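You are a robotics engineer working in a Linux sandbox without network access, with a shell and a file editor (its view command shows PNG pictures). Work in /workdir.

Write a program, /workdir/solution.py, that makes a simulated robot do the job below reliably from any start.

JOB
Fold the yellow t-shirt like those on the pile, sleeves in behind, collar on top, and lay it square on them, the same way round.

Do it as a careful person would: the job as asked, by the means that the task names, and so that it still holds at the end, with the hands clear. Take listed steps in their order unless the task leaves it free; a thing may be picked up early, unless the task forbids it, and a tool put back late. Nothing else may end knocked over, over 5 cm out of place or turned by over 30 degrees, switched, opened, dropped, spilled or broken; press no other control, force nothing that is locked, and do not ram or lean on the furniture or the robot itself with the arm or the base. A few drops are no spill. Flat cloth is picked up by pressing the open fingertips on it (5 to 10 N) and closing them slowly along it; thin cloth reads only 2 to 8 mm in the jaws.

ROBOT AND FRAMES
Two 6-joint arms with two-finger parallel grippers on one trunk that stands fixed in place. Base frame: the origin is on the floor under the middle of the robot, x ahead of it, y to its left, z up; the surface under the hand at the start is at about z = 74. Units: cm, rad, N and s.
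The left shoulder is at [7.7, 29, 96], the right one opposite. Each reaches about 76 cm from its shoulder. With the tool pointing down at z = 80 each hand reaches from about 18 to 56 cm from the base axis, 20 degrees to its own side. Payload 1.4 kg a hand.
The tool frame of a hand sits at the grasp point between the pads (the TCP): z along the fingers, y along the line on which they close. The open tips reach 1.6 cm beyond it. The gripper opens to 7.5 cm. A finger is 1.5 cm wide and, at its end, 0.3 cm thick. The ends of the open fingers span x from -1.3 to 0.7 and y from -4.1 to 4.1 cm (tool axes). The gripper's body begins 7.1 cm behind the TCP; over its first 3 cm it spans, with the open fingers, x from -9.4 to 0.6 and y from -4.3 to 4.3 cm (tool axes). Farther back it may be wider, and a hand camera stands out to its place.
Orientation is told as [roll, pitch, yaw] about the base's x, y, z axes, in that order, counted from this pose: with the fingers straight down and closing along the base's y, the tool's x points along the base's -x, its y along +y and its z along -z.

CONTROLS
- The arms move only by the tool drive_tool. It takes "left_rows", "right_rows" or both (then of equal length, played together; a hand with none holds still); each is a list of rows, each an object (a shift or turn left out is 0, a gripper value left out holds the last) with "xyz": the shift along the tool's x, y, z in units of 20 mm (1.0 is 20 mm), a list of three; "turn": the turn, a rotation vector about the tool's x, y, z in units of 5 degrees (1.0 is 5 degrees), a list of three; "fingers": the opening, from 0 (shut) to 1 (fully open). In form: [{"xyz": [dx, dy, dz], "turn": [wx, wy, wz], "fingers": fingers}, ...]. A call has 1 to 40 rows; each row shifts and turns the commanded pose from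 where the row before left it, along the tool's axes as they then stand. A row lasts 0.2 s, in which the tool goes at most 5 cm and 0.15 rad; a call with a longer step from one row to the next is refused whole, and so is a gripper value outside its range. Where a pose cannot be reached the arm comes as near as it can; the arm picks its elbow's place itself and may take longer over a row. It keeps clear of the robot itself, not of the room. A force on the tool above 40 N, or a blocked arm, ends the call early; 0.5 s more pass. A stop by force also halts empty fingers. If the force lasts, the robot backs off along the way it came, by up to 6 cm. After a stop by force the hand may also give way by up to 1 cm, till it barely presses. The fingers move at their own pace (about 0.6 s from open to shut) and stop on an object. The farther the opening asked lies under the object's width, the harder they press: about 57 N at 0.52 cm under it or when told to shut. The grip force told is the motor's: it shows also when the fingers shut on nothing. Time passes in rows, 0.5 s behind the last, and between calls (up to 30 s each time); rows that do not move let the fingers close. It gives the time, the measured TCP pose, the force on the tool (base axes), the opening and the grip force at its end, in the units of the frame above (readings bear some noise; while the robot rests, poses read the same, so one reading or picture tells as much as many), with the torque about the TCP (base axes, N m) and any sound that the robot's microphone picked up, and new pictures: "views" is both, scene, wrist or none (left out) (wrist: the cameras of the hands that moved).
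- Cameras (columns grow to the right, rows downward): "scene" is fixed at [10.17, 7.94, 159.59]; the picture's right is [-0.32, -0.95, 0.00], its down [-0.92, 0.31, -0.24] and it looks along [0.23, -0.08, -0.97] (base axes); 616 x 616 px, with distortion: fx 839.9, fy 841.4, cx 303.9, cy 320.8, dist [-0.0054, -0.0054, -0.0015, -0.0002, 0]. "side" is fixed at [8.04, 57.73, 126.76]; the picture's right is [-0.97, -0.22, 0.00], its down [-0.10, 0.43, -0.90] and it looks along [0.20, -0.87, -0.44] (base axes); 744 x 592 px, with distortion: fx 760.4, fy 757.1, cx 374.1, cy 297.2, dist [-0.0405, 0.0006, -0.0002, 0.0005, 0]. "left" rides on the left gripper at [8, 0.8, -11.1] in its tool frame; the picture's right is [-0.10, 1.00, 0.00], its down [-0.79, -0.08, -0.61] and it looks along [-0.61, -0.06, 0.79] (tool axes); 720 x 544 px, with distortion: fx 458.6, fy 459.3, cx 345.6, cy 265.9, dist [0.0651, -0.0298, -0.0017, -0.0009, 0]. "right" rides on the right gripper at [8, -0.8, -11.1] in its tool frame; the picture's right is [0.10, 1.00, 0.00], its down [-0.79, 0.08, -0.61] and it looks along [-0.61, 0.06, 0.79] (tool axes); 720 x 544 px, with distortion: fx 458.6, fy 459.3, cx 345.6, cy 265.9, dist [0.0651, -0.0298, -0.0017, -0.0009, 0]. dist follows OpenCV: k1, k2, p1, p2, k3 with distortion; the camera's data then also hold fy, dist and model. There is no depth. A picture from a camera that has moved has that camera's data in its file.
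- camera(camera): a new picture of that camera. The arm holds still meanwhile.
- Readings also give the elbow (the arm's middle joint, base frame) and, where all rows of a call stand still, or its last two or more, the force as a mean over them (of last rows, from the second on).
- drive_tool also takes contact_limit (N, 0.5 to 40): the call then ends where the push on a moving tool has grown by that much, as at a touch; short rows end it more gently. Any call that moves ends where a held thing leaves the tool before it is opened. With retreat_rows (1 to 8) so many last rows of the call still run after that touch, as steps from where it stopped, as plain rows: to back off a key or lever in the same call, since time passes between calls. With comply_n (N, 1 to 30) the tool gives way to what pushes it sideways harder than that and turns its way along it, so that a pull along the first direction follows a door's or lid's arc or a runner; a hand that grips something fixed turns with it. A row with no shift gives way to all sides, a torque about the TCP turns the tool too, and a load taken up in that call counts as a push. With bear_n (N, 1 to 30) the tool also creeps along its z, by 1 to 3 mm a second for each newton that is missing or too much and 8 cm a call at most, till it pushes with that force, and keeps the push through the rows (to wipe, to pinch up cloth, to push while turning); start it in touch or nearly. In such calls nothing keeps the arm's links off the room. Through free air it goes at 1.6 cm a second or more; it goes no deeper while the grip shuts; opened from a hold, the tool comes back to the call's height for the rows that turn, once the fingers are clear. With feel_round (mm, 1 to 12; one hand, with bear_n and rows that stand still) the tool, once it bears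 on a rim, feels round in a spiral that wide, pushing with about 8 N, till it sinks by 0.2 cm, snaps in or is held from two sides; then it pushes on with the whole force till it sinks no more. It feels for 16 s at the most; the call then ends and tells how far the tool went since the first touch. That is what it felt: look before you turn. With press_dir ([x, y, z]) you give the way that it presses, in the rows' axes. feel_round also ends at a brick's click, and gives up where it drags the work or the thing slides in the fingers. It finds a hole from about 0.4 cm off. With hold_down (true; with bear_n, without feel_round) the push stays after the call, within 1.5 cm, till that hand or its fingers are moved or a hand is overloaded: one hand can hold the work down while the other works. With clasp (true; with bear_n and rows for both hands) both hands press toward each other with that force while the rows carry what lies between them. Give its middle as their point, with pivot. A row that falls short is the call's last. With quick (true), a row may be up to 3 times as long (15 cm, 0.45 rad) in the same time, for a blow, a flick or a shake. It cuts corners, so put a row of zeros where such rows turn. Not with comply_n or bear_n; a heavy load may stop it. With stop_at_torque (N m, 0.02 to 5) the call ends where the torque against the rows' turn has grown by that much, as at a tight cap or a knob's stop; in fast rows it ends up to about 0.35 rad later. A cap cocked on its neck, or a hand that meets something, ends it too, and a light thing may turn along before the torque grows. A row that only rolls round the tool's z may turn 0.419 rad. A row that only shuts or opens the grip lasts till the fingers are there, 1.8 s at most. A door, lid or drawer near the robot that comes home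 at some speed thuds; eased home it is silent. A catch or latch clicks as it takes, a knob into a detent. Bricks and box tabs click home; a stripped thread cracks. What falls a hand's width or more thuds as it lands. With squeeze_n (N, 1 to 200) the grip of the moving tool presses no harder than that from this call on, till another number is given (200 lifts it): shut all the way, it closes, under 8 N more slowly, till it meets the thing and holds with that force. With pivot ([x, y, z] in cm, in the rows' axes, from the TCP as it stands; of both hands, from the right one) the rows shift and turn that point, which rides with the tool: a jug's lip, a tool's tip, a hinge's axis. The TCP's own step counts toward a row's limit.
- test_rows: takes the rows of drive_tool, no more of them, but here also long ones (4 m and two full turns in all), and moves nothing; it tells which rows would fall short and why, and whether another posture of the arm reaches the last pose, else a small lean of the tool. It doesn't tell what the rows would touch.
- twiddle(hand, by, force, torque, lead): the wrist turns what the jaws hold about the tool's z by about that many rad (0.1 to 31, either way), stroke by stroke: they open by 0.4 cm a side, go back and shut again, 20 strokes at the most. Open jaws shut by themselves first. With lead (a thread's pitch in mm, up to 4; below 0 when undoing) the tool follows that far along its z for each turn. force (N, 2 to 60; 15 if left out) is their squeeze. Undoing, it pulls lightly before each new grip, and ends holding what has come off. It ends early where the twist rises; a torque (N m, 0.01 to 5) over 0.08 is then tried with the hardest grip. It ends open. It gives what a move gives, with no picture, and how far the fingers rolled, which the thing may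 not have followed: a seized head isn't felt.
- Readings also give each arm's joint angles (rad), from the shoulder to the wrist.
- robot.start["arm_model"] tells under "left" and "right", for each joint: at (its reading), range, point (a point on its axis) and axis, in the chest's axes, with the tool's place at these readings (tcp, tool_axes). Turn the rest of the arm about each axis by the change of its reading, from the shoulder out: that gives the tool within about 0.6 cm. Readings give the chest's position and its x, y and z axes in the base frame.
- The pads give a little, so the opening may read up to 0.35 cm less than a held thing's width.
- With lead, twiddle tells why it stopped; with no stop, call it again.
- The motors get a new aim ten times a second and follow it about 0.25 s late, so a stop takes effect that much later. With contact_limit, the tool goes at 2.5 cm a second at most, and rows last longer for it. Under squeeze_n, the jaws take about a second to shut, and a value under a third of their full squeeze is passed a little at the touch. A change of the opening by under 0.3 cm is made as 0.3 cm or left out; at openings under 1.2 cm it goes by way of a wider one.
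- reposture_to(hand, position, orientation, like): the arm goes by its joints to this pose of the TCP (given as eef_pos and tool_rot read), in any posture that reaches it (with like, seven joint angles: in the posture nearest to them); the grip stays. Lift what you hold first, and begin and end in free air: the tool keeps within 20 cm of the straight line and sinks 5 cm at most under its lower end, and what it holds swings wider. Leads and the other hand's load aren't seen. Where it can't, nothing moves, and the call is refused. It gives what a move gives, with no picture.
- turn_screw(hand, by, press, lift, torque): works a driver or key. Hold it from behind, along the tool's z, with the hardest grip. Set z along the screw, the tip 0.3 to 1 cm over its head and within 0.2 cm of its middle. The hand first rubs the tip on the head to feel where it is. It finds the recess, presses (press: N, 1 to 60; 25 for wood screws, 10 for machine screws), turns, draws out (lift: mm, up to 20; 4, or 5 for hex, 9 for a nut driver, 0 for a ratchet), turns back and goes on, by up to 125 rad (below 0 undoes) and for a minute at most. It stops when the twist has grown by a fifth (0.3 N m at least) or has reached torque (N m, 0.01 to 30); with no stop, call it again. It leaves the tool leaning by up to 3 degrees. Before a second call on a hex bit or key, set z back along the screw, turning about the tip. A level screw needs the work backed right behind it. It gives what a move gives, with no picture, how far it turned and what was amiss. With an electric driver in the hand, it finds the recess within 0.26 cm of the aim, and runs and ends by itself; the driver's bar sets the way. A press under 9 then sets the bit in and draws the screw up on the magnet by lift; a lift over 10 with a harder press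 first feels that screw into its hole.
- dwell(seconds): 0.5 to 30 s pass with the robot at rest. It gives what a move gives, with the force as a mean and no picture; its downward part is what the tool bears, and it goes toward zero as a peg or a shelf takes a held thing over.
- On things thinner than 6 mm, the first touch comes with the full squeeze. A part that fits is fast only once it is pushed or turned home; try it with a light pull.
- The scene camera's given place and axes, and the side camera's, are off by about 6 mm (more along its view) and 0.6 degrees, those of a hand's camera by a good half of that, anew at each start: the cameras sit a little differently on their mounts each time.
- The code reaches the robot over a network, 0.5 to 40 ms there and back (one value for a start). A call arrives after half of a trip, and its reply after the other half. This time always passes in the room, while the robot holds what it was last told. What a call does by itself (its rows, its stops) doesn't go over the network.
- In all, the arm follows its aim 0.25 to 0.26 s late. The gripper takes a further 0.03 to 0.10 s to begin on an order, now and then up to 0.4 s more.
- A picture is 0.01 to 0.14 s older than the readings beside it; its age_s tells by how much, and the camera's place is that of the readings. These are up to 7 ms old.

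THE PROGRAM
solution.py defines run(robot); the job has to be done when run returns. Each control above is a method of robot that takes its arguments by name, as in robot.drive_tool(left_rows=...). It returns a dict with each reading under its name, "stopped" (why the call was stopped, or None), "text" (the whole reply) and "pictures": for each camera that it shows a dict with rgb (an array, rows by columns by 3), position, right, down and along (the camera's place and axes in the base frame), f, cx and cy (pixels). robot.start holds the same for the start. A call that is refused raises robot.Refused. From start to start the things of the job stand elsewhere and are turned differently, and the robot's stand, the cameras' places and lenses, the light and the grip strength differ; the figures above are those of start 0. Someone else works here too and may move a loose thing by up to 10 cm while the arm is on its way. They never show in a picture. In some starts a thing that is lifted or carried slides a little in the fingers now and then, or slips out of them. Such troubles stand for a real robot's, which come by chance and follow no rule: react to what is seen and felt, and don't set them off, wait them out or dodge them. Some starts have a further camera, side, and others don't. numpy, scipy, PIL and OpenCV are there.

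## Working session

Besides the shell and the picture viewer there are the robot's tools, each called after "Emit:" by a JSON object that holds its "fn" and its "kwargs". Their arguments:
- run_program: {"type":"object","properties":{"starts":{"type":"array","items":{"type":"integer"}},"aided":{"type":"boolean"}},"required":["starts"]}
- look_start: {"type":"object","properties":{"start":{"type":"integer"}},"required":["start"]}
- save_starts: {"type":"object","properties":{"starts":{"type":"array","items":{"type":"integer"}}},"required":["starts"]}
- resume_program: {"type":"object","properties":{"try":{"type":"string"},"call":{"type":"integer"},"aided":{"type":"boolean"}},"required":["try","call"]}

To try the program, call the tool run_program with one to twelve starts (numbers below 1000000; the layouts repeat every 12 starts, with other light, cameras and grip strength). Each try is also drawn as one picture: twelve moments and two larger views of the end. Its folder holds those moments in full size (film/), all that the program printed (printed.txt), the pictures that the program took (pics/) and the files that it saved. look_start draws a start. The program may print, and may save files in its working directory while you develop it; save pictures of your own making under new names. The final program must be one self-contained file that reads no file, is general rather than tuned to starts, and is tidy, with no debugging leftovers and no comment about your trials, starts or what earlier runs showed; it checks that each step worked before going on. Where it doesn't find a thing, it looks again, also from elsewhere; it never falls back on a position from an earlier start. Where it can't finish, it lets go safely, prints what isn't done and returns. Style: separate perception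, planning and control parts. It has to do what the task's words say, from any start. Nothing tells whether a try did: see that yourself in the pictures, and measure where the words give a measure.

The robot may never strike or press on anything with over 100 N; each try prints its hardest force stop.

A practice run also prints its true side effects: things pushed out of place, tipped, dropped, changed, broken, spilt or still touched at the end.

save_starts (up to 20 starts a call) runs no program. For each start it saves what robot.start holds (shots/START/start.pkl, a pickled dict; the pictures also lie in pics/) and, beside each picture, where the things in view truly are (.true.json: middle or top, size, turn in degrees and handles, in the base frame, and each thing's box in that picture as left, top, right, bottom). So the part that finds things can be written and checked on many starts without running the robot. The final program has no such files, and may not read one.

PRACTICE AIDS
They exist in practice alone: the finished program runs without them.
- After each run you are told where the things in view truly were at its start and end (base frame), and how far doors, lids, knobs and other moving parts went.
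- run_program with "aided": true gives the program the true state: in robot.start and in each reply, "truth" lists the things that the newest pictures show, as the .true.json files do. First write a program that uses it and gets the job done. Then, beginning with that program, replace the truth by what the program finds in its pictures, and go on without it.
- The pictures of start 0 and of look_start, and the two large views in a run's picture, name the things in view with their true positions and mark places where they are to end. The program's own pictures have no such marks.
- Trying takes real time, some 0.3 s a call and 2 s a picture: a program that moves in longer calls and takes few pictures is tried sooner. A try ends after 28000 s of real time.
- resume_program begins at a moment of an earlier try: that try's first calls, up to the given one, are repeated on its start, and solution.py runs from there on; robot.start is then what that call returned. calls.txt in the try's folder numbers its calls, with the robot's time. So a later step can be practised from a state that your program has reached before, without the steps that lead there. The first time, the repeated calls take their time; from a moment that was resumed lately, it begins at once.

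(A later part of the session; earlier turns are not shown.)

```bash
cd /workdir && cat src/f_control.py src/g_skills.py
```

```text
# ======================================================================================
# Control: the arms
# ======================================================================================

class Arms:
    """Drives the two arms by fingertip poses and keeps track of what they were last told."""

    MAX_ROWS = 40

    def __init__(self, robot, planner, calibration):
        self.robot, self.planner, self.calibration = robot, planner, calibration
        self.home, self.reading = robot.start, dict(robot.start)
        self.sent = {hand: self.read_pose(hand) for hand in HANDS}      # in the robot's own figures
        self.told = {}                                                  # the same, corrected
        self.recalibrate()

    def recalibrate(self, hands=HANDS):
        self.told.update({hand: self.calibration.true_pose(hand, *self.sent[hand]) for hand in hands})

    def read_pose(self, hand):
        """Fingertip position and tool axes as read."""
        axes = Rotation.from_euler("xyz", self.reading[hand + "_tool_rot"]).as_matrix() @ FINGERS_DOWN
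        return np.array(self.reading[hand + "_eef_pos"]) + fingertip(axes), axes

    def pose(self, hand):
        return self.calibration.true_pose(hand, *self.read_pose(hand))

    def tip(self, hand):
        return self.pose(hand)[0]

    def opening(self, hand):
        return self.reading[hand + "_gripper_width"]

    def force(self, hand):
        return np.array(self.reading[hand + "_wrist_force"])

    def rows(self, hand, track):
        """Rows that follow a track, and the pose that they end in as the robot counts."""
        tip, axes = self.sent[hand]
        rows = []
        for *pose, fingers in track:
            next_tip, next_axes = self.calibration.read_pose(hand, *pose)
            next_tip = self.planner.arms[hand].drawn_in(next_tip, next_axes)
            shift = axes.T @ ((next_tip - fingertip(next_axes)) - (tip - fingertip(axes)))
            rows.append({"xyz": (shift / 2).round(4).tolist(),
                         "turn": (rotation_vector(axes.T @ next_axes) / math.radians(5)).round(4).tolist()})
            if fingers is not None:
                rows[-1]["fingers"] = float(fingers)
            tip, axes = next_tip, next_axes
        return rows, (tip, axes)

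    def play(self, tracks, **options):
        """Plays tracks (hand: a tip, axes and fingers for each row)."""
        count = len(next(iter(tracks.values())))
        for first in range(0, count, self.MAX_ROWS):
            rows = {hand: self.rows(hand, track[first:first + self.MAX_ROWS]) for hand, track in tracks.items()}
            reply = self.robot.drive_tool(**{hand + "_rows": rows[hand][0] for hand in rows}, **options)
            self.reading.update(reply)
            stopped = reply["stopped"] or self.shortfall(reply)
            for hand, (_, end) in rows.items():
                self.sent[hand] = self.read_pose(hand) if stopped else self.without_drift(hand, *end)
                if "bear_n" in options:
                    self.sent[hand][0][2] = self.read_pose(hand)[0][2]
            self.recalibrate(rows)
            trace(self, reply, rows)  # DEV
            if stopped:
                raise Trouble("a move ended early: " + stopped)

    @staticmethod
    def shortfall(reply):
        """What the robot says of poses that it missed by more than a little."""
        for text in (text for key, text in reply.items() if "out of reach" in key):
            misses = re.findall(r"short by ([\d.]+) cm and ([\d.]+) rad", text)
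            if not misses or any(float(shift) > 0.6 or float(turn) > 0.08 for shift, turn in misses):
                return text
        return None

    def without_drift(self, hand, sent_tip, sent_axes):
        """In free air the tool rests near its command; what lies beyond that is an error in our books."""
        if length(self.force(hand)) > 6.0:
            return sent_tip, sent_axes
        tip, axes = self.read_pose(hand)
        shift, turn = tip - sent_tip, rotation_vector(axes @ sent_axes.T)
        return (sent_tip + unit(shift) * max(0.0, length(shift) - 0.7),
                rotation(unit(turn) * max(0.0, length(turn) - 0.035)) @ sent_axes)

    def in_reach(self, tracks):
        count = len(next(iter(tracks.values())))
        picks = np.unique(np.linspace(count - 1, 0, self.MAX_ROWS).round().astype(int))
        rows = {hand + "_rows": self.rows(hand, [track[i] for i in picks])[0] for hand, track in tracks.items()}
        verdict = self.robot.test_rows(**rows)["text"]
        if "fall short" in verdict: log("  TEST", verdict[:200])  # DEV
        return "fall short" not in verdict

    def move(self, goals, speed=4.0):
        """Moves through goals (hand: Goal or list of them) at so many cm a row; widens the margins where need be."""
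        goals = {hand: list(way) if isinstance(way, (list, tuple)) else [way] for hand, way in goals.items()}
        for caution in (0.0, 1.2, 2.5):
            self.planner.caution = caution
            tracks, violation = self.planner.plan(self.told, goals, speed)
            self.planner.caution = 0.0
            if violation > 0.15: log("  violation", round(violation, 2))  # DEV
            if violation < 1.6 + caution and self.in_reach(tracks):
                return self.play(tracks)
        raise NoWay("no safe way for the arms")

    def shift(self, shifts, speed=2.0, fingers=None):
        """Moves hands straight by shifts (hand: vector) without turning them."""
        count = max(1, math.ceil(max(length(np.asarray(shift, float)) for shift in shifts.values()) / speed))
        self.play({hand: [(self.told[hand][0] + np.asarray(shift) * i / count, self.told[hand][1], fingers and fingers[hand])
                          for i in range(1, count + 1)] for hand, shift in shifts.items()})

    def settle(self, hands):
        self.shift({hand: np.zeros(3) for hand in hands})

    def go_home(self, hand):
        """Lets the robot find its own way back to the start's posture, from one that the planner cannot leave."""
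        with suppress(Trouble):
            self.shift({hand: UP * max(0.0, TABLE_Z + TRAVEL + 5 - self.tip(hand)[2])})
        home = self.home
        self.reading.update(self.robot.reposture_to(hand=hand, position=list(home[hand + "_eef_pos"] + np.r_[0, 12 * SIDE[hand], 0]),
                                                    orientation=home[hand + "_tool_rot"], like=home[hand + "_joint angles"]))
        self.sent[hand] = self.read_pose(hand)
        self.recalibrate([hand])

    def view(self, camera):
        reply = self.robot.camera(camera=camera)
        self.reading["truth"] = reply.get("truth", [])  # DEV
        return self.calibration.apply(View(camera, reply["pictures"][camera],
                                           self.read_pose(camera) if camera in HANDS else None))


# ======================================================================================
# Control: looking
# ======================================================================================

class Eyes:
    """Moves the cameras to where they can see, and hands their views to perception."""

    AREA = Grid((8, -62), (92, 76), 0.15)
    STEEP = (0.0, -0.3, 0.0)
    FILL_POSTURES = (STEEP, (1.2, -0.1, 0.25), (-1.2, -0.1, -0.25), STEEP)
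    STACK_POSTURES = FILL_POSTURES[:3] + ((0.6, 0.35, 0.0), (-0.6, 0.35, 0.0))
    SCAN = (((36, -36), (-0.5, -0.2, 0)), ((58, -12), (0, 0, 0)), ((36, 38), (0.5, -0.2, 0)), ((58, 24), (0, 0, 0)))
    CALIBRATION_POSTURES = ((-1.4, 0.0, 0.3, 42), (-0.7, 0.5, -0.3, 28), (0.0, -0.2, 0.0, 42),
                            (0.7, 0.5, 0.3, 28), (1.4, 0.0, -0.3, 42))

    def __init__(self, arms, room):
        self.arms, self.room, self.planner = arms, room, arms.planner

    def rise(self, hand):
        tip = self.arms.told[hand][0]
        return Goal(np.r_[tip[:2], max(tip[2], TABLE_Z + TRAVEL)], fingers=1.0)

    def park(self, hands=HANDS):
        """Takes hands aside, out of the scene camera's and each other's way."""
        goals = {hand: Goal(np.array([28.0, 44 * SIDE[hand], TABLE_Z + 26]), yaw=-0.6 * SIDE[hand]) for hand in hands}
        goals = {hand: [self.rise(hand), goal] for hand, goal in goals.items()
                 if length(goal.tip - self.arms.told[hand][0]) > 2}
        if goals:
            self.arms.move(goals)

    def look(self, hand, target, distance=40.0, posture=STEEP):
        self.park([OTHER[hand]])
        goal = self.planner.viewpoint(hand, target, distance, posture, self.arms.told[OTHER[hand]])
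        self.arms.move({hand: [self.rise(hand), goal]})
        self.arms.settle([hand])
        return self.arms.view(hand)

    def nearer_hand(self, point):
        return min(HANDS, key=lambda hand: self.planner.arms[hand].distance(point))

    def look_around(self, targets):
        """Views of targets (place, height, distance, posture) that can be had; they add to the map of the room."""
        views = []
        for place, height, distance, posture in targets:
            try:
                views.append(self.look(self.nearer_hand(place), above(place, height), distance, posture))
            except Trouble:
                log("  skipped a view")  # DEV
                continue
            self.room.add(views[-1])
        self.room.update()
        return views

    def scan_table(self):
        return self.look_around((place, 0, 48, posture) for place, posture in self.SCAN)

    def survey(self, height=0.6):
        """The whole shirt from above."""
        self.park()
        top = TopView(self.AREA, height).add(self.arms.view("scene"))
        if self.AREA.area(top.shirt_mask()) < 20:
            for view in self.scan_table():
                top.add(view)
        for posture in self.FILL_POSTURES:
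            spots = top.blind_spots()
            if not spots:
                break
            view = self.look(self.nearer_hand(spots[0]), above(spots[0], 0), posture=posture)
            shift, agreement = top.offset(view, spots[0], 14, 3.0)
            log("  fill", spots[0], shift, round(agreement, 2))  # DEV
            if agreement > 0.2:
                view.position = view.position + np.r_[shift, 0]
            top.add(view)
        top.finish()
        dump(self.arms, top)  # DEV
        return top

    def survey_stack(self, colour, near):
        """The top shirt of the pile from above."""
        views = []
        for posture in self.STACK_POSTURES:
            if len(views) < 3:
                views += self.look_around([(near, 5, 48, posture)])
        if len(views) < 2:
            raise Trouble("there is no view of the pile")
        top = top_of_stack(views, colour, near)
        for posture in self.FILL_POSTURES[:2]:
            for view in self.look_around((spot, top.height, 42, posture) for spot in top.blind_spots()[:1]):
                top.add(view).finish()
        dump(self.arms, top)  # DEV
        return top

    def sees_cloth(self, hand, place):
        """Whether the hand's camera shows more of the shirt than of the table at that place."""
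        classes = self.arms.view(hand).from_above(Grid.around(place, 0.6, 0.15), 0.4)[0]
        log("  peek", hand, np.sum(classes == YELLOW), np.sum(classes == TABLE))  # DEV
        return np.sum(classes == YELLOW) > np.sum(classes == TABLE)

    def calibrate(self, centre):
        """Views the shirt from many sides, to learn the cameras' and the joints' errors and the table's extent."""
        self.park()
        views = [self.arms.view("scene")]
        for hand in HANDS:
            for *posture, distance in self.CALIBRATION_POSTURES:
                try:
                    views.append(self.look(hand, above(centre, 2), distance, posture))
                except Trouble:
                    log("  skipped a view")  # DEV
                    continue
        used = self.arms.calibration.fit(views, centre)
        log("  used", "".join(name[0] for name in used), {k: np.r_[np.degrees(e[:6]), e[6:9]] if len(e) > 6 else np.r_[np.degrees(e[:3]), e[3:]] for k, e in self.arms.calibration.errors.items()})  # DEV
        self.arms.recalibrate()
        self.room.seen[:] = False
        for view in views:
            self.room.add(view)
        self.room.update()
        return views


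# ======================================================================================
# Control: handling cloth
# ======================================================================================

@dataclass
class Hold:
    """How a hand stood as it took hold, against the grasp's frame."""
    ahead: float
    yaw: float
    lean: np.ndarray


class Hands:
    """Takes, carries and lays cloth."""

    HOVER = 4.5
    EMPTY = 0.06         # jaws that read less hold nothing
    FIRM = 0.14          # a hold that reads less would slip

    def __init__(self, arms, eyes):
        self.arms, self.eyes, self.planner = arms, eyes, arms.planner
        self.held = {}       # a Hold for each hand that holds cloth
        self.gap = 0.0       # between the hands

    def aim(self, top, pinches):
        """Brings the hands over their pinches; returns the pinches as close views correct them."""
        axes, cost = self.planner.pinch_axes(pinches)
        log("  pinch", {h: (p.place, np.degrees(wrap(yaw_and_lean(axes[h])[0] - heading(p.outward) + np.pi / 2) % np.pi + np.pi / 2).round() % 180 - 90, np.degrees(yaw_and_lean(axes[h])[1]).round()) for h, p in pinches.items()}, round(cost, 2))  # DEV
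        mark([p.place for p in pinches.values()])  # DEV
        self.eyes.park([hand for hand in HANDS if hand not in pinches])
        self.arms.move({hand: [self.eyes.rise(hand), Goal(above(pinch.middle, pinch.floor + TRAVEL), fingers=pinch.opening / JAW),
                               Goal(above(pinch.middle, pinch.height + self.HOVER), axes[hand])]
                        for hand, pinch in pinches.items()})
        self.arms.settle(pinches)
        corrected = {}
        for hand, pinch in pinches.items():
            view = self.arms.view(hand)
            shift, agreement = top.offset(view, pinch.place, 8, 2.5)
            steepness = unit(view.position - above(pinch.place, 0))[2]
            log("  close", hand, shift, round(agreement, 2))  # DEV
            corrected[hand] = replace(pinch, place=pinch.place - shift * steepness ** 3 * np.clip(4 * agreement - 0.8, 0, 1))
        return corrected

    def pinch(self, hand, pinch):
        """From just above the cloth: presses the open fingertips on it and closes them along it."""
        closing = unit(self.arms.told[hand][1][:2, 1])
        sweep = -closing * np.sign(closing @ pinch.outward) * pinch.opening / 2
        self.arms.shift({hand: above(pinch.place - sweep, pinch.height + 2.2) - self.arms.tip(hand)}, speed=0.8,
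                        fingers={hand: pinch.opening / JAW})
        tip, axes = self.arms.told[hand]
        wait = [(tip, axes, None)] * math.ceil(4 + (tip[2] - TABLE_Z - pinch.floor) / 0.32)
        sinking = math.sin(pinch.scoop) * pinch.opening / 2 + 0.1       # keeps the outer finger down as it closes
        shut = [(tip + np.r_[sweep, -sinking] * part, axes, pinch.opening / JAW * (1 - part)) for part in np.linspace(0.2, 1, 5)]
        self.arms.play({hand: wait + shut}, bear_n=6.0, press_dir=(axes.T @ -UP).tolist())

    def take(self, top, grasp, frame=None):
        """Makes the grasp's pinches; one that takes too little is made again, deeper.

        From then on the hands move with the frame, which is the grasp's own if none is given."""
        frame = frame or grasp.frame
        if grasp.cost > 3 * AWKWARD:
            raise Trouble("no hold on the shirt is within reach")
        for hand, pinch in self.aim(top, grasp.pinches).items():
            yaw, lean = yaw_and_lean(self.arms.told[hand][1])
            self.held[hand] = Hold(frame.to_local(grasp.pinches[hand].place)[0], yaw - frame.turn,
                                   frame.to_local(frame.origin + lean))
            for attempt in range(3):
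                deeper = replace(pinch, place=pinch.place - 0.7 * attempt * pinch.outward, opening=pinch.opening + 0.9 * attempt)
                self.pinch(hand, deeper)
                if self.arms.opening(hand) >= self.FIRM:
                    break
                log("  weak", hand, self.arms.opening(hand))  # DEV
                self.open([hand])
                self.arms.shift({hand: 2.5 * UP})
            else:
                self.release()
                raise Missed("a pinch took no hold")
        self.gap = np.ptp([frame.to_local(pinch.place)[1] for pinch in grasp.pinches.values()])
        log("  HELD", [self.arms.opening(hand) for hand in self.held], round(self.gap, 1))  # DEV

    def move(self, goals, speed):
        self.arms.move(goals, speed)
        if min(self.arms.opening(hand) for hand in self.held) < self.EMPTY:
            raise Trouble("the shirt slipped out of the fingers")

    def goal(self, hand, lane, ahead, height):
        """Two hands go side by side across the lane, and turn with it."""
        return Goal(above(lane.to_table((ahead, SIDE[hand] * self.gap / 2)), height),
                    yaw=self.held[hand].yaw + lane.turn if len(self.held) > 1 else None)

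    def carry(self, stations, speed):
        """Takes hanging cloth through stations (lane, so far ahead, so high)."""
        self.move({hand: [self.goal(hand, *station) for station in stations] for hand in self.held}, speed)

    def fold_along(self, lane, path):
        """As the held edge turns over, each hand's yaw goes over into its mirror image, so the corners stay flat."""
        def goal(hand, ahead, height, turned):
            plain = self.goal(hand, lane, ahead + self.held[hand].ahead * (1 - 2 * turned), height)
            return replace(plain, yaw=plain.yaw - turned * wrap(2 * self.held[hand].yaw + np.pi),
                           lean=-0.15 * lane.axis if turned > 0.6 else None)
        self.move({hand: [goal(hand, *point) for point in path] for hand in HANDS}, 2.5)

    def bear(self, stations, speed):
        """Takes a packet through stations (lane, so far ahead, so high, pitch); the hands keep their lean besides."""
        def goal(hand, lane, ahead, height, pitch):
            return replace(self.goal(hand, lane, ahead, height),
                           lean=lane.to_table(self.held[hand].lean + (pitch, 0)) - lane.origin)
        self.move({hand: [goal(hand, *station) for station in stations] for hand in HANDS}, speed)

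    def left_behind(self, lane):
        """Lifts the sides of a packet a little. Returns the hands under which a layer stays on the table."""
        places, missed = {hand: self.arms.tip(hand)[:2] for hand in HANDS}, []
        for hand in HANDS:
            inward = -SIDE[hand] * left_of(lane.axis)
            self.bear([(Frame(lane.origin + 2 * inward, lane.turn), 0, 5, 0.0)], 2.0)
            if self.eyes.sees_cloth(hand, places[hand] + 2.9 * lane.axis + 0.3 * inward):
                missed.append(hand)
        return missed

    def stretch(self, widest):
        """Draws the hands apart till the cloth holds them back, then gives a little."""
        while True:
            line = self.arms.told["left"][0] - self.arms.told["right"][0]
            shifts = {hand: 0.6 * SIDE[hand] * unit(line) for hand in HANDS}
            if length(line) > widest or length(line) - length(self.arms.tip("left") - self.arms.tip("right")) > 0.9 \
                    or any(self.planner.violation(hand, tip + shifts[hand], axes, 0.3) > 0.3
                           for hand, (tip, axes) in self.arms.told.items()):
                break
            self.arms.shift(shifts)
        log("  GAP", round(self.gap, 1), round(length(line), 1))  # DEV
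        self.gap = length(line) - 1.2

    def lay(self, lay, start, lane):
        """Lifts the held cloth from the frame start, pulls it taut, lays it along the lane and lets go."""
        ahead, height = lay.path[0]
        far_end = Frame(lane.to_table((ahead, 0)), lane.turn)
        lifted = min(self.arms.told[hand][0][2] for hand in self.held) - TABLE_Z
        self.carry([(start.toward(far_end, part), 0, max(rise * height, lifted * (1 - part ** 2)))
                    for part, rise in ((0, 0.15), (0.25, 0.55), (0.6, 0.9), (1, 1))], 3.5)
        if len(self.held) > 1:
            self.stretch(lay.widest)
        self.carry([(lane, *point) for point in lay.path[1:]], 3.0)
        self.release(away_from=lane.to_table(lay.cover.mean(0)))

    def turn_over(self, path, start):
        """Takes one hand along a path, with the fingers pointing back to where they took hold, and lets go."""
        (hand,) = self.held
        yaw = yaw_and_lean(self.arms.told[hand][1])[0]
        self.move({hand: [Goal(tip, yaw=yaw, lean=0.6 * unit(start - path[-1, :2])) for tip in path]}, 2.0)
        self.release(away_from=start)

    def open(self, hands):
        self.arms.shift({hand: np.zeros(3) for hand in hands},
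                        fingers={hand: max(2.5, self.arms.opening(hand)) / JAW for hand in hands})

    def release(self, hands=HANDS, away_from=None, sweep=3.5):
        """Lets go. The open fingers then sweep so far away from that place, which smooths the pinched edge."""
        hands = [hand for hand in hands if self.held.pop(hand, None) is not None]
        if not hands:
            return
        self.open(hands)
        goals = {}
        for hand in hands:
            tip, axes = self.arms.told[hand]
            end = tip + 0.4 * UP
            if away_from is not None:
                end[:2] += sweep * unit(tip[:2] - away_from)
                end[0] = max(end[0], min(tip[0], NEAREST))
            yaw, lean = yaw_and_lean(axes)
            goals[hand] = [Goal(end, yaw=yaw, lean=lean), Goal(end + 6 * UP, yaw=yaw)]
        try:
            self.arms.move(goals, 1.5)
        except NoWay:
            self.arms.shift({hand: 6 * UP for hand in hands})
```

```bash
cd /workdir && cat src/h_job.py
```

```text
# ======================================================================================
# The job
# ======================================================================================

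class Job:
    """Each step looks at the shirt, checks the step before it, acts, and returns the step that comes next."""

    MAX_STEPS = 120

    def __init__(self, robot):
        self.start, self.refused = robot.start, robot.Refused
        self.start = start_of(robot)  # DEV
        models = {hand: ArmModel(self.start, hand) for hand in HANDS}
        self.room = Room()
        planner = MotionPlanner(models, self.room)
        self.arms = Arms(robot, planner, Calibration(models))
        self.eyes = Eyes(self.arms, self.room)
        self.hands = Hands(self.arms, self.eyes)
        self.grasps, self.sites, self.recogniser = Grasps(planner), Sites(planner), Recogniser()
        self.lays = []           # the names of the lays since the last trouble
        self.lane = None         # of the last lay
        self.flaps = 0           # so many side folds since the shirt lay flat
        self.expected = None     # how the shirt is to lie when it is flat
        self.hem = None          # where it lay as the shoulders were folded over it
        self.deeper = {}         # so much is added to each hand's bite of the packet, after it took too little
        self.refusals = Counter()

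    def run(self):
        step, misses = self.get_bearings, 0
        step = restore(self) or step  # DEV
        for _ in range(self.MAX_STEPS):
            if checkpoint(self, step): return True  # DEV
            try:
                step, misses = step(), 0
            except (Trouble, self.refused) as trouble:
                log("  TROUBLE", trouble)  # DEV
                misses = misses + 1 if isinstance(trouble, Missed) else 0
                if not 0 < misses < 3:
                    self.let_go()
                    step = self.spread if self.room.pile else self.get_bearings
            if step is None:
                return True
        return False

    def passes(self, check, *faults):
        """Faults are 1 at their limits. Each refusal makes that check a little milder, so the job comes to an end."""
        passed = max(faults) < 1 + 0.1 * self.refusals[check]
        self.refusals[check] += not passed
        return passed

    def let_go(self):
        """After trouble: cloth that still hangs from a hand is laid on the table."""
        self.lays = []
        hanging = [hand for hand in self.hands.held if self.arms.opening(hand) > Hands.EMPTY
                   and self.arms.tip(hand)[2] > TABLE_Z + 10]
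        with suppress(Trouble, self.refused):
            self.hands.release([hand for hand in HANDS if hand not in hanging[:1]])
            if hanging:
                self.eyes.park([OTHER[hanging[0]]])
                self.lay_by_one_tip(self.arms.tip(hanging[0])[:2])
        with suppress(Trouble, self.refused):
            self.hands.release()

    def get_bearings(self):
        views = [View(name, picture) for name, picture in self.start["pictures"].items()]
        for view in views:
            self.room.add(view)
        self.room.update()
        views = self.eyes.calibrate(self.eyes.survey(2.0).centre) + self.eyes.scan_table()
        self.find_pile(find_patch(views, RED, 5.0, self.room.heights < TABLE_Z + Room.WALL))
        return self.spread

    def find_pile(self, near):
        if near is None:
            raise Trouble("the pile is not in sight")
        self.room.pile = pile_in(self.eyes.survey_stack(RED, near))
        self.room.update()
        log("  PILE", show(self.room.pile))  # DEV

    # Spreading the shirt out, face down with its collar toward the robot

    def spread(self):
        top = self.eyes.survey(0.6 if self.lane else 2.0)
        two_handed = list(takewhile(lambda name: name != BY_ONE_TIP.name, reversed(self.lays)))
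        if len(two_handed) < 7:
            options = {hang.detour + 0.7 * grasp.cost + 2.5 * two_handed[:2].count(hang.name)
                       + (0.2 * self.sites.lane(hang.lay(), HANDS, hang.width)[1] if hang.detour else 0): (hang, grasp)
                       for hang, grasp in self.grasps.hangs(top, *self.recogniser.recognise(top))}
            if options:
                return self.hang(top, *options[min(options)])
        if two_handed and two_handed.count(BY_APEX.name) < 2:
            grasp = self.grasps.apex(top, self.lane.axis)
            log("  APEX", round(grasp.gap, 1), round(grasp.cost, 1))  # DEV
            if grasp.cost < AWKWARD and grasp.gap > 14:
                self.lay_by_both_hands(top, grasp, BY_APEX, grasp.gap + 3)
                return self.spread
        if self.lays[-2:] == [BY_ONE_TIP.name] * 2:
            grasp = self.grasps.ends(top, self.lane.axis)
            log("  ENDS", round(grasp.gap, 1), round(grasp.cost, 1))  # DEV
            if grasp.cost < AWKWARD and grasp.gap > 28:
                self.lay_by_both_hands(top, grasp, BY_BOTH_ENDS, 45)
                return self.spread
        hand_costs = {hand: self.sites.lane(BY_ONE_TIP, [hand], 0)[1] for hand in HANDS}
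        grasp = self.grasps.tip(top, self.lane.origin if self.lays and not two_handed else top.centre,
                                {hand: cost - min(hand_costs.values()) for hand, cost in hand_costs.items()})
        self.hands.take(top, grasp)
        self.lay_by_one_tip(grasp.frame.origin)
        return self.spread

    def lay_by_one_tip(self, place):
        """The point that hung lowest comes to lie at the lane's far end; it is mostly a corner."""
        self.lane, self.hands.gap = self.sites.lane(BY_ONE_TIP, self.hands.held, 0)[0], 0.0
        log("  LAY tip", show(self.lane))  # DEV
        self.hands.lay(BY_ONE_TIP, Frame(place, 0.0), self.lane)
        self.lays.append(BY_ONE_TIP.name)

    def lay_by_both_hands(self, top, grasp, lay, width):
        lane, cost = self.sites.lane(lay, HANDS, width)
        log("  LAY", lay.name, show(lane), round(cost, 1))  # DEV
        self.hands.take(top, grasp)
        self.hands.lay(lay, grasp.frame, lane)
        self.lane = lane
        self.lays.append(lay.name)

    def hang(self, top, hang, grasp):
        self.lay_by_both_hands(top, grasp, hang.lay(), hang.width)
        if hang.detour:
            return self.spread
        self.expected = Layout(self.lane.to_table(hang.laid(np.zeros(2))), self.lane.turn + np.pi, np.zeros((0, 2)))
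        return self.check_flat

    def check_flat(self):
        top = self.eyes.survey()
        body = self.expected.fitted(top, sleeves=False).fitted(top, sleeves=False)
        cloth = body.to_local(top.points)
        sleeves = [np.sum(side * cloth[:, 1] > Shirt.HEM[1] + 1) * top.grid.step ** 2 for side in (1, -1)]
        log("  FLAT", show(body), np.round(sleeves), top.print_at)  # DEV
        if min(sleeves) < 10 or top.print_at is not None or not self.passes("flat", body.misfit / 0.5):
            return self.spread
        self.expected, self.flaps = body, 0
        return self.fold_sides(top)

    # Folding

    def fold_sides(self, top=None):
        top, body = top or self.eyes.survey(), self.expected
        flaps = Flap.due(top, body)
        if not flaps:
            return self.fold_in_half(top)
        if self.flaps >= 6:
            raise Trouble("the sides do not stay folded in")
        for flap in flaps:
            log("  FLAP", flap.spot.point)  # DEV
            grasp = self.grasps.either_hand(flap.spot.pinch(top, body.to_table))
            (hand, pinch), = grasp.pinches.items()
            self.hands.take(top, grasp)
            self.hands.turn_over(flap.path(body, pinch), pinch.place)
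            self.flaps += 1
        return self.fold_sides

    def fold_in_half(self, top):
        """Takes the shoulders over to the hem: the sleeves end inside, and the collar on top, away from the robot."""
        strip = Packet.around(top, self.expected.turn)
        log("  STRIP", show(strip))  # DEV
        if not self.passes("strip", *np.abs(strip.size - (37.5, 17.8)) / 2.5, (1 - strip.filled) / 0.16):
            raise Trouble("the sides are not folded in neatly")
        corner = replace(STRIP_SHOULDER, point=strip.size / 2 - (1.8, 1.6))
        grasp = self.grasps.either_way([spot.pinch(top, strip.to_table, height=0.6, scoop=0.08) for spot in corner.pair()])
        lane = Frame(grasp.frame.origin, strip.turn + np.pi)
        held = strip.to_local(lane.origin)
        self.hands.take(top, grasp, lane)
        self.hands.gap += 0.3
        self.hands.fold_along(lane, SHOULDER_LIFT)
        guess = Hem(strip.to_table((HEM_DRAW - strip.size[0] / 2, 0)), lane.turn, strip.size[1])
        self.hem = guess.seen_in(self.arms.view("scene"))
        log("  HALVE", show(lane), "held", held, "hem", guess.to_local(self.hem.origin), round(self.hem.width, 1))  # DEV
        self.hands.fold_along(Frame(self.hem.to_table((0, -held[1])), lane.turn), halving_path(held[0] - strip.size[0] / 2 + 0.7))
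        self.hands.release(away_from=lane.to_table((-50, 0)))
        self.deeper = dict.fromkeys(HANDS, 0.0)
        return self.lay_on_pile

    # Laying the folded shirt on the pile

    def lay_on_pile(self):
        """Takes the packet by its sides, and lays it on the pile from its fold on."""
        self.find_pile(self.room.pile.origin)
        top = self.eyes.survey(1.5)
        packet, pile = Packet.around(top, self.hem.turn), self.room.pile
        log("  PACKET", show(packet), top.print_at is not None and packet.to_local(top.print_at))  # DEV
        if top.print_at is None or not self.passes("packet", *np.abs(packet.size - pile.size - 0.8) / 3.0, (1 - packet.filled) / 0.18):
            raise Trouble("the shirt is not folded neatly")
        grasp = self.grasps.packet_sides(top, packet, self.hem, self.deeper, pile.turn)
        self.hands.take(top, grasp)
        missed = self.hands.left_behind(grasp.frame)
        tlog(self.arms)  # DEV
        if missed:
            self.deeper.update({hand: self.deeper[hand] + 1.2 for hand in missed})
            self.hands.bear([(grasp.frame, 0, 1.5, 0.0)], 2.0)
            self.hands.release(away_from=grasp.frame.origin, sweep=2.0)
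            raise Missed("a pinch left the lower half of the packet behind")
        held = packet.to_local(grasp.frame.origin)
        drop, level = held[0] + packet.size[0] / 2 + 0.5, pile.height + 1.0
        lane = Frame(pile.to_table(held - [drop - 0.5, 0]), pile.turn)
        raising = raising_path(level + drop + 3)
        ahead, height, pitch = raising[-1]
        raised = Frame(grasp.frame.to_table((ahead, 0)), grasp.frame.turn)
        self.hands.bear([(grasp.frame, *point) for point in raising]
                        + [(raised.toward(lane, part), 0, height, pitch) for part in (0.33, 0.67, 1)], 2.5)
        self.hands.bear([(lane, *point) for point in lowering_path(drop, level)], 2.0)
        self.hands.release(away_from=lane.to_table((drop, 0)), sweep=2.0)
        return self.inspect

    def inspect(self):
        """Ends the job where the shirt lies neatly on the pile; else it is taken off again."""
        pile = self.room.pile
        top = self.eyes.survey_stack(YELLOW, pile.origin)
        packet = Packet.around(top, pile.turn)
        edges = np.abs(np.abs(pile.to_local(packet.corners())) - pile.size / 2)
        log("  FINAL", show(packet), pile.to_local(packet.origin), np.degrees(wrap(packet.turn - pile.turn)).round(1), "edges", edges.max().round(1), top.print_at is not None and packet.to_local(top.print_at))  # DEV
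        if CFG.get('again'): return self.take_off_pile(top)  # DEV
        if top.print_at is None or not self.passes("final", edges.max() / 2.5, (1 - packet.filled) / 0.15, packet.stray / 1.5):
            return self.take_off_pile(top)
        self.eyes.park()
        return None

    def take_off_pile(self, top):
        pile = self.room.pile
        place = top.points[length(top.points - (top.centre + pile.origin) / 2).argmin()]
        grasp = self.grasps.either_hand(Pinch(place, left_of(pile.axis), 4.5, pile.height + 3.0, 0.0, floor=pile.height))
        self.hands.take(top, grasp)
        self.hands.carry([(grasp.frame, 0, pile.height + 28)], 2.5)
        self.lays = []
        self.lay_by_one_tip(place)
        return self.spread


def run(robot):
    if not Job(robot).run():
        print("The shirt is not folded and laid on the pile.")
```

```bash
cd /workdir && cat src/c1_scene.py src/c2_shirt.py src/c3_pile.py
```

```text
# ======================================================================================
# Perception: the table and what lies on it
# ======================================================================================

class Room:
    """Where the table is bare, and how high the arms have to keep over each place."""

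    GRID = Grid((-10, -90), (110, 90), 1.0)
    THINGS, WALL = 9.0, 70.0

    def __init__(self):
        self.seen = np.zeros((2,) + self.GRID.shape, bool)      # as bare table, as shirt
        self.pile = None
        self.margin = self.heights = None

    def add(self, view):
        classes = view.from_above(self.GRID, 0.0)[0]
        steep = unit(view.position - above(self.GRID.points(), 0.0))[..., 2] > 0.4
        self.seen |= [ndimage.binary_opening(classes == kind) & steep for kind in (TABLE, YELLOW)]

    def update(self):
        points = self.GRID.points()
        free = largest_part(self.seen.any(0))
        table = self.GRID.hull(points[free & self.seen[0]])
        free = ndimage.binary_closing(free, iterations=2) & table
        home = length(np.abs(points) - [6, 30]) < 32
        things = self.GRID.grow(table, -2.0) & ~free
        heights = np.where(self.GRID.hull(points[table | home]), self.THINGS * things, self.WALL)
        if self.pile is not None:
            heights[self.GRID.fill(self.pile.corners(2.5))] = self.pile.height + 1.0
            free &= ~self.GRID.fill(self.pile.corners(1.0))
        self.heights = TABLE_Z + ndimage.maximum_filter(heights, 5)
        self.margin = self.GRID.depth(free)

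    def height(self, points):
        return self.GRID.read(self.heights, points)

    def clearance(self, points):
        """How far inside the bare table points lie."""
        return self.GRID.read(self.margin, points)

    def off_pile(self, points):
        """The distance of points from the pile; negative within it."""
        if self.pile is None:
            return np.full(points.shape[:-1], np.inf)
        beside = np.abs(self.pile.to_local(points)) - self.pile.size / 2
        return box_distance(np.concatenate([beside, points[..., 2:] - TABLE_Z - self.pile.height - 1.0], -1))


class TopView:
    """A shirt as seen from straight above, pieced together from views."""

    def __init__(self, grid, height, colour=YELLOW):
        self.grid, self.height, self.colour = grid, height, colour
        self.classes = np.zeros(grid.shape, np.uint8)
        self.pattern = np.zeros(grid.shape, np.float32)
        self.colours = np.zeros(grid.shape + (3,), np.uint8)  # DEV

    def add(self, view):
        """Fills in what is not yet known."""
        classes, shade = view.from_above(self.grid, self.height)
        hidden = self.grid.grow(self.grid.grow(classes <= UNKNOWN, -0.45), 0.9)
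        cloth = (classes == self.colour).astype(np.float32)
        cells = 0.8 / self.grid.step
        level = cv2.GaussianBlur(shade * cloth, (0, 0), cells) / (cv2.GaussianBlur(cloth, (0, 0), cells) + 1e-4)
        new = ~self.known & ~hidden
        self.classes[new] = classes[new]
        self.pattern[new] = (np.tanh(8 * (shade - level)) * cloth)[new]
        self.colours[new] = cv2.remap(view.rgb, view.project(above(self.grid.points(), self.height)).astype(np.float32), None, cv2.INTER_LINEAR)[new]  # DEV
        return self

    @property
    def known(self):
        return self.classes != NOTHING

    def shirt_mask(self):
        """The shirt with its print."""
        cloth, blue = largest_part(ndimage.binary_opening(self.classes == self.colour, iterations=2)), self.classes == BLUE
        if cloth.any():
            printed = ndimage.binary_propagation(self.grid.grow(cloth, 0.3) & blue, mask=blue)
            cloth |= printed & self.grid.hull(self.grid.outline(cloth))
        return ndimage.binary_fill_holes(self.grid.grow(self.grid.grow(cloth, 0.3), -0.3) | cloth)

    def blind_spots(self):
        """Places where the shirt runs on out of sight, the widest gap first."""
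        cloth = self.shirt_mask()
        labels, count = ndimage.label(self.grid.grow(cloth, 0.8) & ~cloth & ~self.known)
        parts = sorted((np.argwhere(labels == label + 1) for label in range(count)), key=len, reverse=True)
        return [self.grid.place(part[length(part - part.mean(0)).argmin()])
                for part in parts if len(part) * self.grid.step ** 2 > 1.0]

    def finish(self):
        """Measures the shirt, once all views are in."""
        self.cloth = self.shirt_mask()
        if self.grid.area(self.cloth) < 60:
            raise Trouble("the shirt is not in sight")
        self.area, self.depth = self.grid.area(self.cloth), self.grid.depth(self.cloth)
        self.outline = self.grid.outline(self.cloth)
        self.edge = resample(self.outline, 130)
        self.points = self.grid.place(np.argwhere(self.cloth))
        self.centre = self.points.mean(0)
        printed = np.argwhere((self.depth > 0.4) & (self.classes == BLUE))
        self.print_at = self.grid.place(printed.mean(0)) if len(printed) * self.grid.step ** 2 > 3 else None
        return self

    def marks(self):
        """Layers by which views are matched: the cloth's edge and the pattern on it."""
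        cloth, known = (self.classes == self.colour).astype(np.float32), self.known.astype(np.float32)
        cells = 0.8 / self.grid.step
        edge = cloth - cv2.GaussianBlur(cloth, (0, 0), cells) / (cv2.GaussianBlur(known, (0, 0), cells) + 1e-4)
        return np.dstack([edge * known, 0.3 * self.pattern])

    def offset(self, view, centre, radius, reach):
        """The shift that lays the view on this one about centre, and how well they then agree (0 to 1)."""
        step = self.grid.step
        rim, half = int(reach / step), int(radius / step)
        first = np.round(self.grid.cells(centre)).astype(int) - half
        other = TopView(Grid(self.grid.place(first), self.grid.place(first + 2 * half), step), self.height, self.colour).add(view)
        pad = half + rim
        window = tuple(slice(low + pad - rim, low + pad + 2 * half + rim) for low in first)
        layers = np.pad(np.dstack([self.marks(), self.known]), ((pad, pad), (pad, pad), (0, 0)))[window]
        marks, known, other_marks = layers[..., :2], layers[..., 2], other.marks()

        def slide(wide, narrow):
            return cv2.matchTemplate(np.ascontiguousarray(wide, np.float32), narrow.astype(np.float32), cv2.TM_CCORR)

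        energy = slide((marks ** 2).sum(-1), other.known) + slide(known, (other_marks ** 2).sum(-1))
        agreement = 2 * slide(marks, other_marks) / (energy + 0.3 / step ** 2)
        shifts = (np.moveaxis(np.indices(agreement.shape), 0, -1) - rim) * step
        best = np.unravel_index((agreement - 0.1 * (length(shifts) / reach) ** 2).argmax(), agreement.shape)
        return shifts[best], float(agreement[best])


# ======================================================================================
# Perception: how the shirt lies
# ======================================================================================

def resample(polygon, count):
    closed = np.vstack([polygon, polygon[:1]])
    along = np.r_[0, np.cumsum(length(np.diff(closed, axis=0)))]
    steps = np.linspace(0, along[-1], count, endpoint=False)
    return np.stack([np.interp(steps, along, coordinate) for coordinate in closed.T], -1)


class Shirt:
    """The flat t-shirt, from its middle: so far toward the collar, so far to the side."""

    HEM, ARMPIT, CUFF, SHOULDER, COLLAR = np.array([(-19, 14.1), (2, 14.1), (7.5, 22.4), (14.4, 12.9), (18.7, 5.1)])
    HALF = np.array([HEM, ARMPIT, (0.6, 17.5), CUFF, SHOULDER, (17.6, 6.0), COLLAR, (17.7, 2.0)])
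    OUTLINE = np.vstack([HALF, HALF[::-1] * [1, -1]])
    CHEST = np.array([8.0, 0.0])       # where the print is
    NECK = np.array([17.7, 0.0])
    GRID = Grid.around((0, 0), 65, 0.25)
    DEPTH = GRID.depth(GRID.fill(OUTLINE))
    EDGE = resample(OUTLINE, 110)

    @staticmethod
    def near_sleeve(points):
        return (points[:, 0] > -5) & (np.abs(points[:, 1]) > 10)


@dataclass
class Layout(Frame):
    """The shirt's pose on the table, and its folds in their order.

    A fold is a line in the shirt's frame: the heading of its normal, and its distance from the shirt's middle."""
    folds: np.ndarray
    misfit: float = 0.0
    face: int = 1            # of the part before the folds: 1 up, -1 down

    @staticmethod
    def beyond(fold, points):
        return points @ direction(fold[0]) - fold[1]

    def place(self, points):
        """Where points of the shirt lie on the table."""
        for fold in self.folds:
            points = points - 2 * np.maximum(self.beyond(fold, points), 0)[..., None] * direction(fold[0])
        return self.to_table(points)

    def depth(self, points):
        """How far inside the folded shirt's outline points on the table lie."""
        def inside(local, folds):
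            if not len(folds):
                return Shirt.GRID.sample(Shirt.DEPTH, local)
            beyond = self.beyond(folds[-1], local)
            mirrored = local - 2 * beyond[..., None] * direction(folds[-1][0])
            return np.minimum(np.maximum(inside(local, folds[:-1]), inside(mirrored, folds[:-1])), -beyond)
        return inside(self.to_local(points), self.folds)

    def exposed(self, point):
        """Whether that point of the shirt is clear of the parts that a fold brings over or under it."""
        depths = [Shirt.GRID.sample(Shirt.DEPTH, point - 2 * self.beyond(fold, point) * direction(fold[0]))
                  for fold in self.folds if abs(self.beyond(fold, point)) > 4]
        return all(depth < -1 for depth in depths)

    def fitted(self, top, sleeves=True):
        """The nearest layout that matches the outline in a top view; the sleeves may be left out of account."""
        def layout(values):
            return Layout(values[:2], values[2], values[3:].reshape(-1, 2))

        def misses(values):
            trial = layout(values)
            return np.r_[trial.depth(seen), np.minimum(top.grid.sample(top.depth, trial.place(own)), 0)]

        seen, own = top.edge, Shirt.EDGE
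        if not sleeves:
            seen, own = seen[~Shirt.near_sleeve(self.to_local(seen))], own[~Shirt.near_sleeve(own)]
        first = np.r_[self.origin, self.turn, np.ravel(self.folds)]
        scale = np.r_[1, 1, 0.05, np.tile([0.05, 1], len(self.folds))]
        result = optimize.least_squares(misses, first, x_scale=scale, loss="soft_l1", f_scale=0.7, max_nfev=25)
        found = layout(result.x)
        found.misfit = math.sqrt(2 * result.cost / len(seen))
        turned_over = sum(self.beyond(fold, Shirt.CHEST) > 0 for fold in found.folds)
        found.face = (1 if top.print_at is not None else -1) * (-1) ** turned_over
        return found


@dataclass
class Yoke(Frame):
    """The pose of the shirt's upper part, where collar and shoulders lie open and form a piece of the outline."""
    misfit: float = 0.0
    face: int = 1            # 1 up, -1 down

    BAND = Grid((13.0, -11.25), (21.0, 12.0), 0.75).points().reshape(-1, 2)
    BAND = BAND[np.abs(Shirt.GRID.sample(Shirt.DEPTH, BAND)) < 1.2]
    DEPTH = Shirt.GRID.sample(Shirt.DEPTH, BAND)
    WEIGHT = np.where(np.abs(BAND[:, 1]) < 8, 1.0, 0.5)

    def place(self, points):
        return self.to_table(points)

    def exposed(self, point):
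        return True

    @classmethod
    def misses(cls, top, frame):
        seen = np.clip(top.grid.sample(top.depth, frame.to_table(cls.BAND)), -2.5, 2.5)
        return (seen - cls.DEPTH) * cls.WEIGHT

    @classmethod
    def best(cls, top):
        def frame(values):
            return Frame(values[:2] - Shirt.NECK[0] * direction(values[2]), values[2])

        necks = resample(top.outline, 220)
        turns = heading(np.roll(necks, -11, 0) - np.roll(necks, 11, 0)) - np.pi / 2
        origins = necks - Shirt.NECK[0] * direction(turns)
        rough = np.abs(cls.misses(top, Frame(origins[:, None], turns[:, None]))).mean(-1)
        if top.print_at is not None:
            rough += 0.1 * np.maximum(length(origins + Shirt.CHEST[0] * direction(turns) - top.print_at) - 3, 0)
        yokes = []
        for pick in rough.argsort()[:8]:
            fit = optimize.least_squares(lambda values: cls.misses(top, frame(values)), np.r_[necks[pick], turns[pick]],
                                         x_scale=(1, 1, 0.1), loss="soft_l1", f_scale=0.3, max_nfev=20)
            yoke = cls(frame(fit.x).origin, fit.x[2], math.sqrt(2 * fit.cost / len(cls.BAND)), -1)
            if top.print_at is not None:
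                yoke.face = 1
                yoke.misfit += 0.1 * max(0.0, length(yoke.to_table(Shirt.CHEST) - top.print_at) - 3.5)
            yokes.append(yoke)
        return min(yokes, key=lambda yoke: yoke.misfit)


class Recogniser:
    """Explains the shirt's outline as that of a shirt that lies flat or is folded over once."""

    PATCH = Grid((-33, -33), (33, 33), 1.0)
    TURNS = np.radians(np.arange(0, 360, 10))

    def __init__(self):
        self.folds = [np.zeros((0, 2))] + [np.array([[angle, offset]]) for offset in (1.5, 5, 8.5, 12, 15.5)
                                           for angle in np.radians(np.arange(0, 360, 15))]
        points, self.centres, shapes = self.PATCH.points().reshape(-1, 2), [], []
        for folds in self.folds:
            layout = Layout(np.zeros(2), 0.0, folds)
            self.centres.append(points[layout.depth(points) > 0].mean(0))
            shapes.append(layout.depth(points + self.centres[-1]) > 0)
        self.shapes = np.array(shapes, np.float32)

    def recognise(self, top):
        """The shirt's layout and its yoke; None for what cannot be made out. A small bundle has to fit the better."""
        layout, yoke = self.layout(top) if top.area > 670 else None, Yoke.best(top)
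        log("  SEEN", layout and (show(layout), layout.face), show(yoke), round(yoke.misfit, 2), yoke.face)  # DEV
        if layout and layout.misfit > (1.15 if top.area > 900 else 0.75):
            layout = None
        agreed = layout and length(layout.place(Shirt.NECK) - yoke.place(Shirt.NECK)) < 2.5
        limit = 0.3 if agreed else 0.19 if yoke.face < 0 else 0.28 if top.area > 520 else 0.23
        return layout, yoke if yoke.misfit < limit else None

    def layout(self, top):
        points = self.PATCH.points().reshape(-1, 2)
        frames = [np.array([direction(turn), left_of(direction(turn))]) for turn in self.TURNS]
        seen = np.array([top.grid.read(top.cloth, top.centre + points @ frame) for frame in frames], np.float32)
        common = seen @ self.shapes.T
        overlap = common / (seen.sum(1)[:, None] + self.shapes.sum(1) - common)
        picks = [np.unravel_index(index, overlap.shape) for index in (-overlap).argsort(None)[:14]]
        picks.append((overlap[:, 0].argmax(), 0))
        layouts = [Layout(top.centre - self.centres[j] @ frames[i], self.TURNS[i], self.folds[j]).fitted(top)
                   for i, j in picks]
        return min(layouts, key=lambda layout: layout.misfit + 0.1 * len(layout.folds) + self.stray_print(layout, top))

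    @staticmethod
    def stray_print(layout, top):
        """A penalty where the print shows far from the chest."""
        if top.print_at is None:
            return 0.0
        return 0.1 * max(0.0, length(layout.place(Shirt.CHEST) - top.print_at) - 5)


# ======================================================================================
# Perception: folded shirts
# ======================================================================================

@dataclass
class Packet(Frame):
    """The rectangle round a folded shirt, headed from its middle to its collar; height is that of its outline."""
    size: np.ndarray
    height: float
    filled: float = 1.0      # the share of the rectangle that the cloth covers
    stray: float = 0.0       # how far cloth sticks out of it

    @classmethod
    def around(cls, top, turn):
        """The tightest rectangle round the cloth, headed about that way."""
        def box(angle):
            frame = Frame(top.centre, angle)
            edge = frame.to_local(top.edge)
            low, high = np.percentile(edge, [3, 97], axis=0)
            return cls(frame.to_table((low + high) / 2), angle, high - low, top.height,
                       top.area / np.prod(high - low), np.maximum(edge - high, low - edge).max())
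        return max(map(box, turn + np.radians(np.arange(-45, 45))), key=lambda packet: packet.filled)

    def corners(self, margin=0.0):
        return self.to_table((self.size / 2 + margin) * np.array([(1, 1), (1, -1), (-1, -1), (-1, 1)]))


@dataclass
class Hem(Frame):
    """The end of the strip that is left when the sides are folded in: its middle, headed outward, and its width."""
    width: float

    def seen_in(self, view):
        """Corrects this guess by those of the edges that the view shows against bare table."""
        grid = Grid.around(self.origin, 18, 0.15)
        classes = view.from_above(grid, 0.6)[0]

        def edge(frame, starts, toward, guess):
            steps = guess + np.arange(-6, 7, 0.15)
            lines = grid.read(classes, frame.to_table(np.array(starts)[:, None] + np.outer(steps, toward)))
            ends = (lines[:, :-5] == YELLOW) & (lines[:, 1:-4] != YELLOW) & (lines[:, 5:] == TABLE)
            found = [steps[1:-4][end][-1] for end in ends if end.any()]
            return np.median(found) if len(found) > 1 else guess

        end = edge(self, [(0, aside) for aside in range(-5, 6)], (1, 0), 0.0)
        left, right = (edge(self, [(end - back, 0) for back in range(3, 8)], (0, side), self.width / 2) for side in (1, -1))
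        return Hem(self.to_table((end, (left - right) / 2)), self.turn, left + right)


def find_patch(views, colour, height, allowed):
    """Roughly where most views show that colour, among the allowed cells of the room; None where they do not."""
    grid, votes = Room.GRID, 0
    for view in views:
        steep = unit(view.position - above(grid.points(), height))[..., 2] > 0.4
        votes = votes + (ndimage.binary_opening(view.from_above(grid, height)[0] == colour) & steep & allowed)
    patch = largest_part(votes > 0.25 * votes.max())
    return grid.place(np.argwhere(patch).mean(0)) if grid.area(patch) > 30 else None


def top_of_stack(views, colour, near):
    """The top view of a folded shirt at an unknown height: that at which views from several sides agree."""
    coarse = Grid.around(near, 22, 0.3)

    def discord(height):
        classes = np.array([view.from_above(coarse, height)[0] for view in views])
        cloth, bare = (classes == colour).any(0), ((classes != colour) & (classes > UNKNOWN)).any(0)
        return (cloth & bare).sum() / (cloth.sum() + 1)

    heights = np.arange(1.0, 14.0, 0.5)
    top = TopView(Grid.around(near, 24, 0.15), heights[np.argmin([discord(height) for height in heights])], colour)
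    for view in views:
        top.add(view)
    return top.finish()


def collar_evidence(top, packet):
    """How much darker than the rest the seams make the place where that packet would have its collar."""
    local = packet.to_local(top.points)
    inner = top.grid.read(top.depth, top.points) > 1.0
    neck = length(local - [packet.size[0] / 2 - 1, 0]) < 5.5
    seams = np.minimum(top.grid.read(top.pattern, top.points), 0) ** 2
    return seams[inner & neck].mean() / (seams[inner & ~neck].mean() + 1e-6)


def pile_in(top):
    """The pile's top shirt, headed to its collar."""
    square = Packet.around(top, 0.0)
    return max((Packet.around(top, square.turn + quarter * np.pi / 2) for quarter in range(4)),
               key=lambda packet: collar_evidence(top, packet))
```

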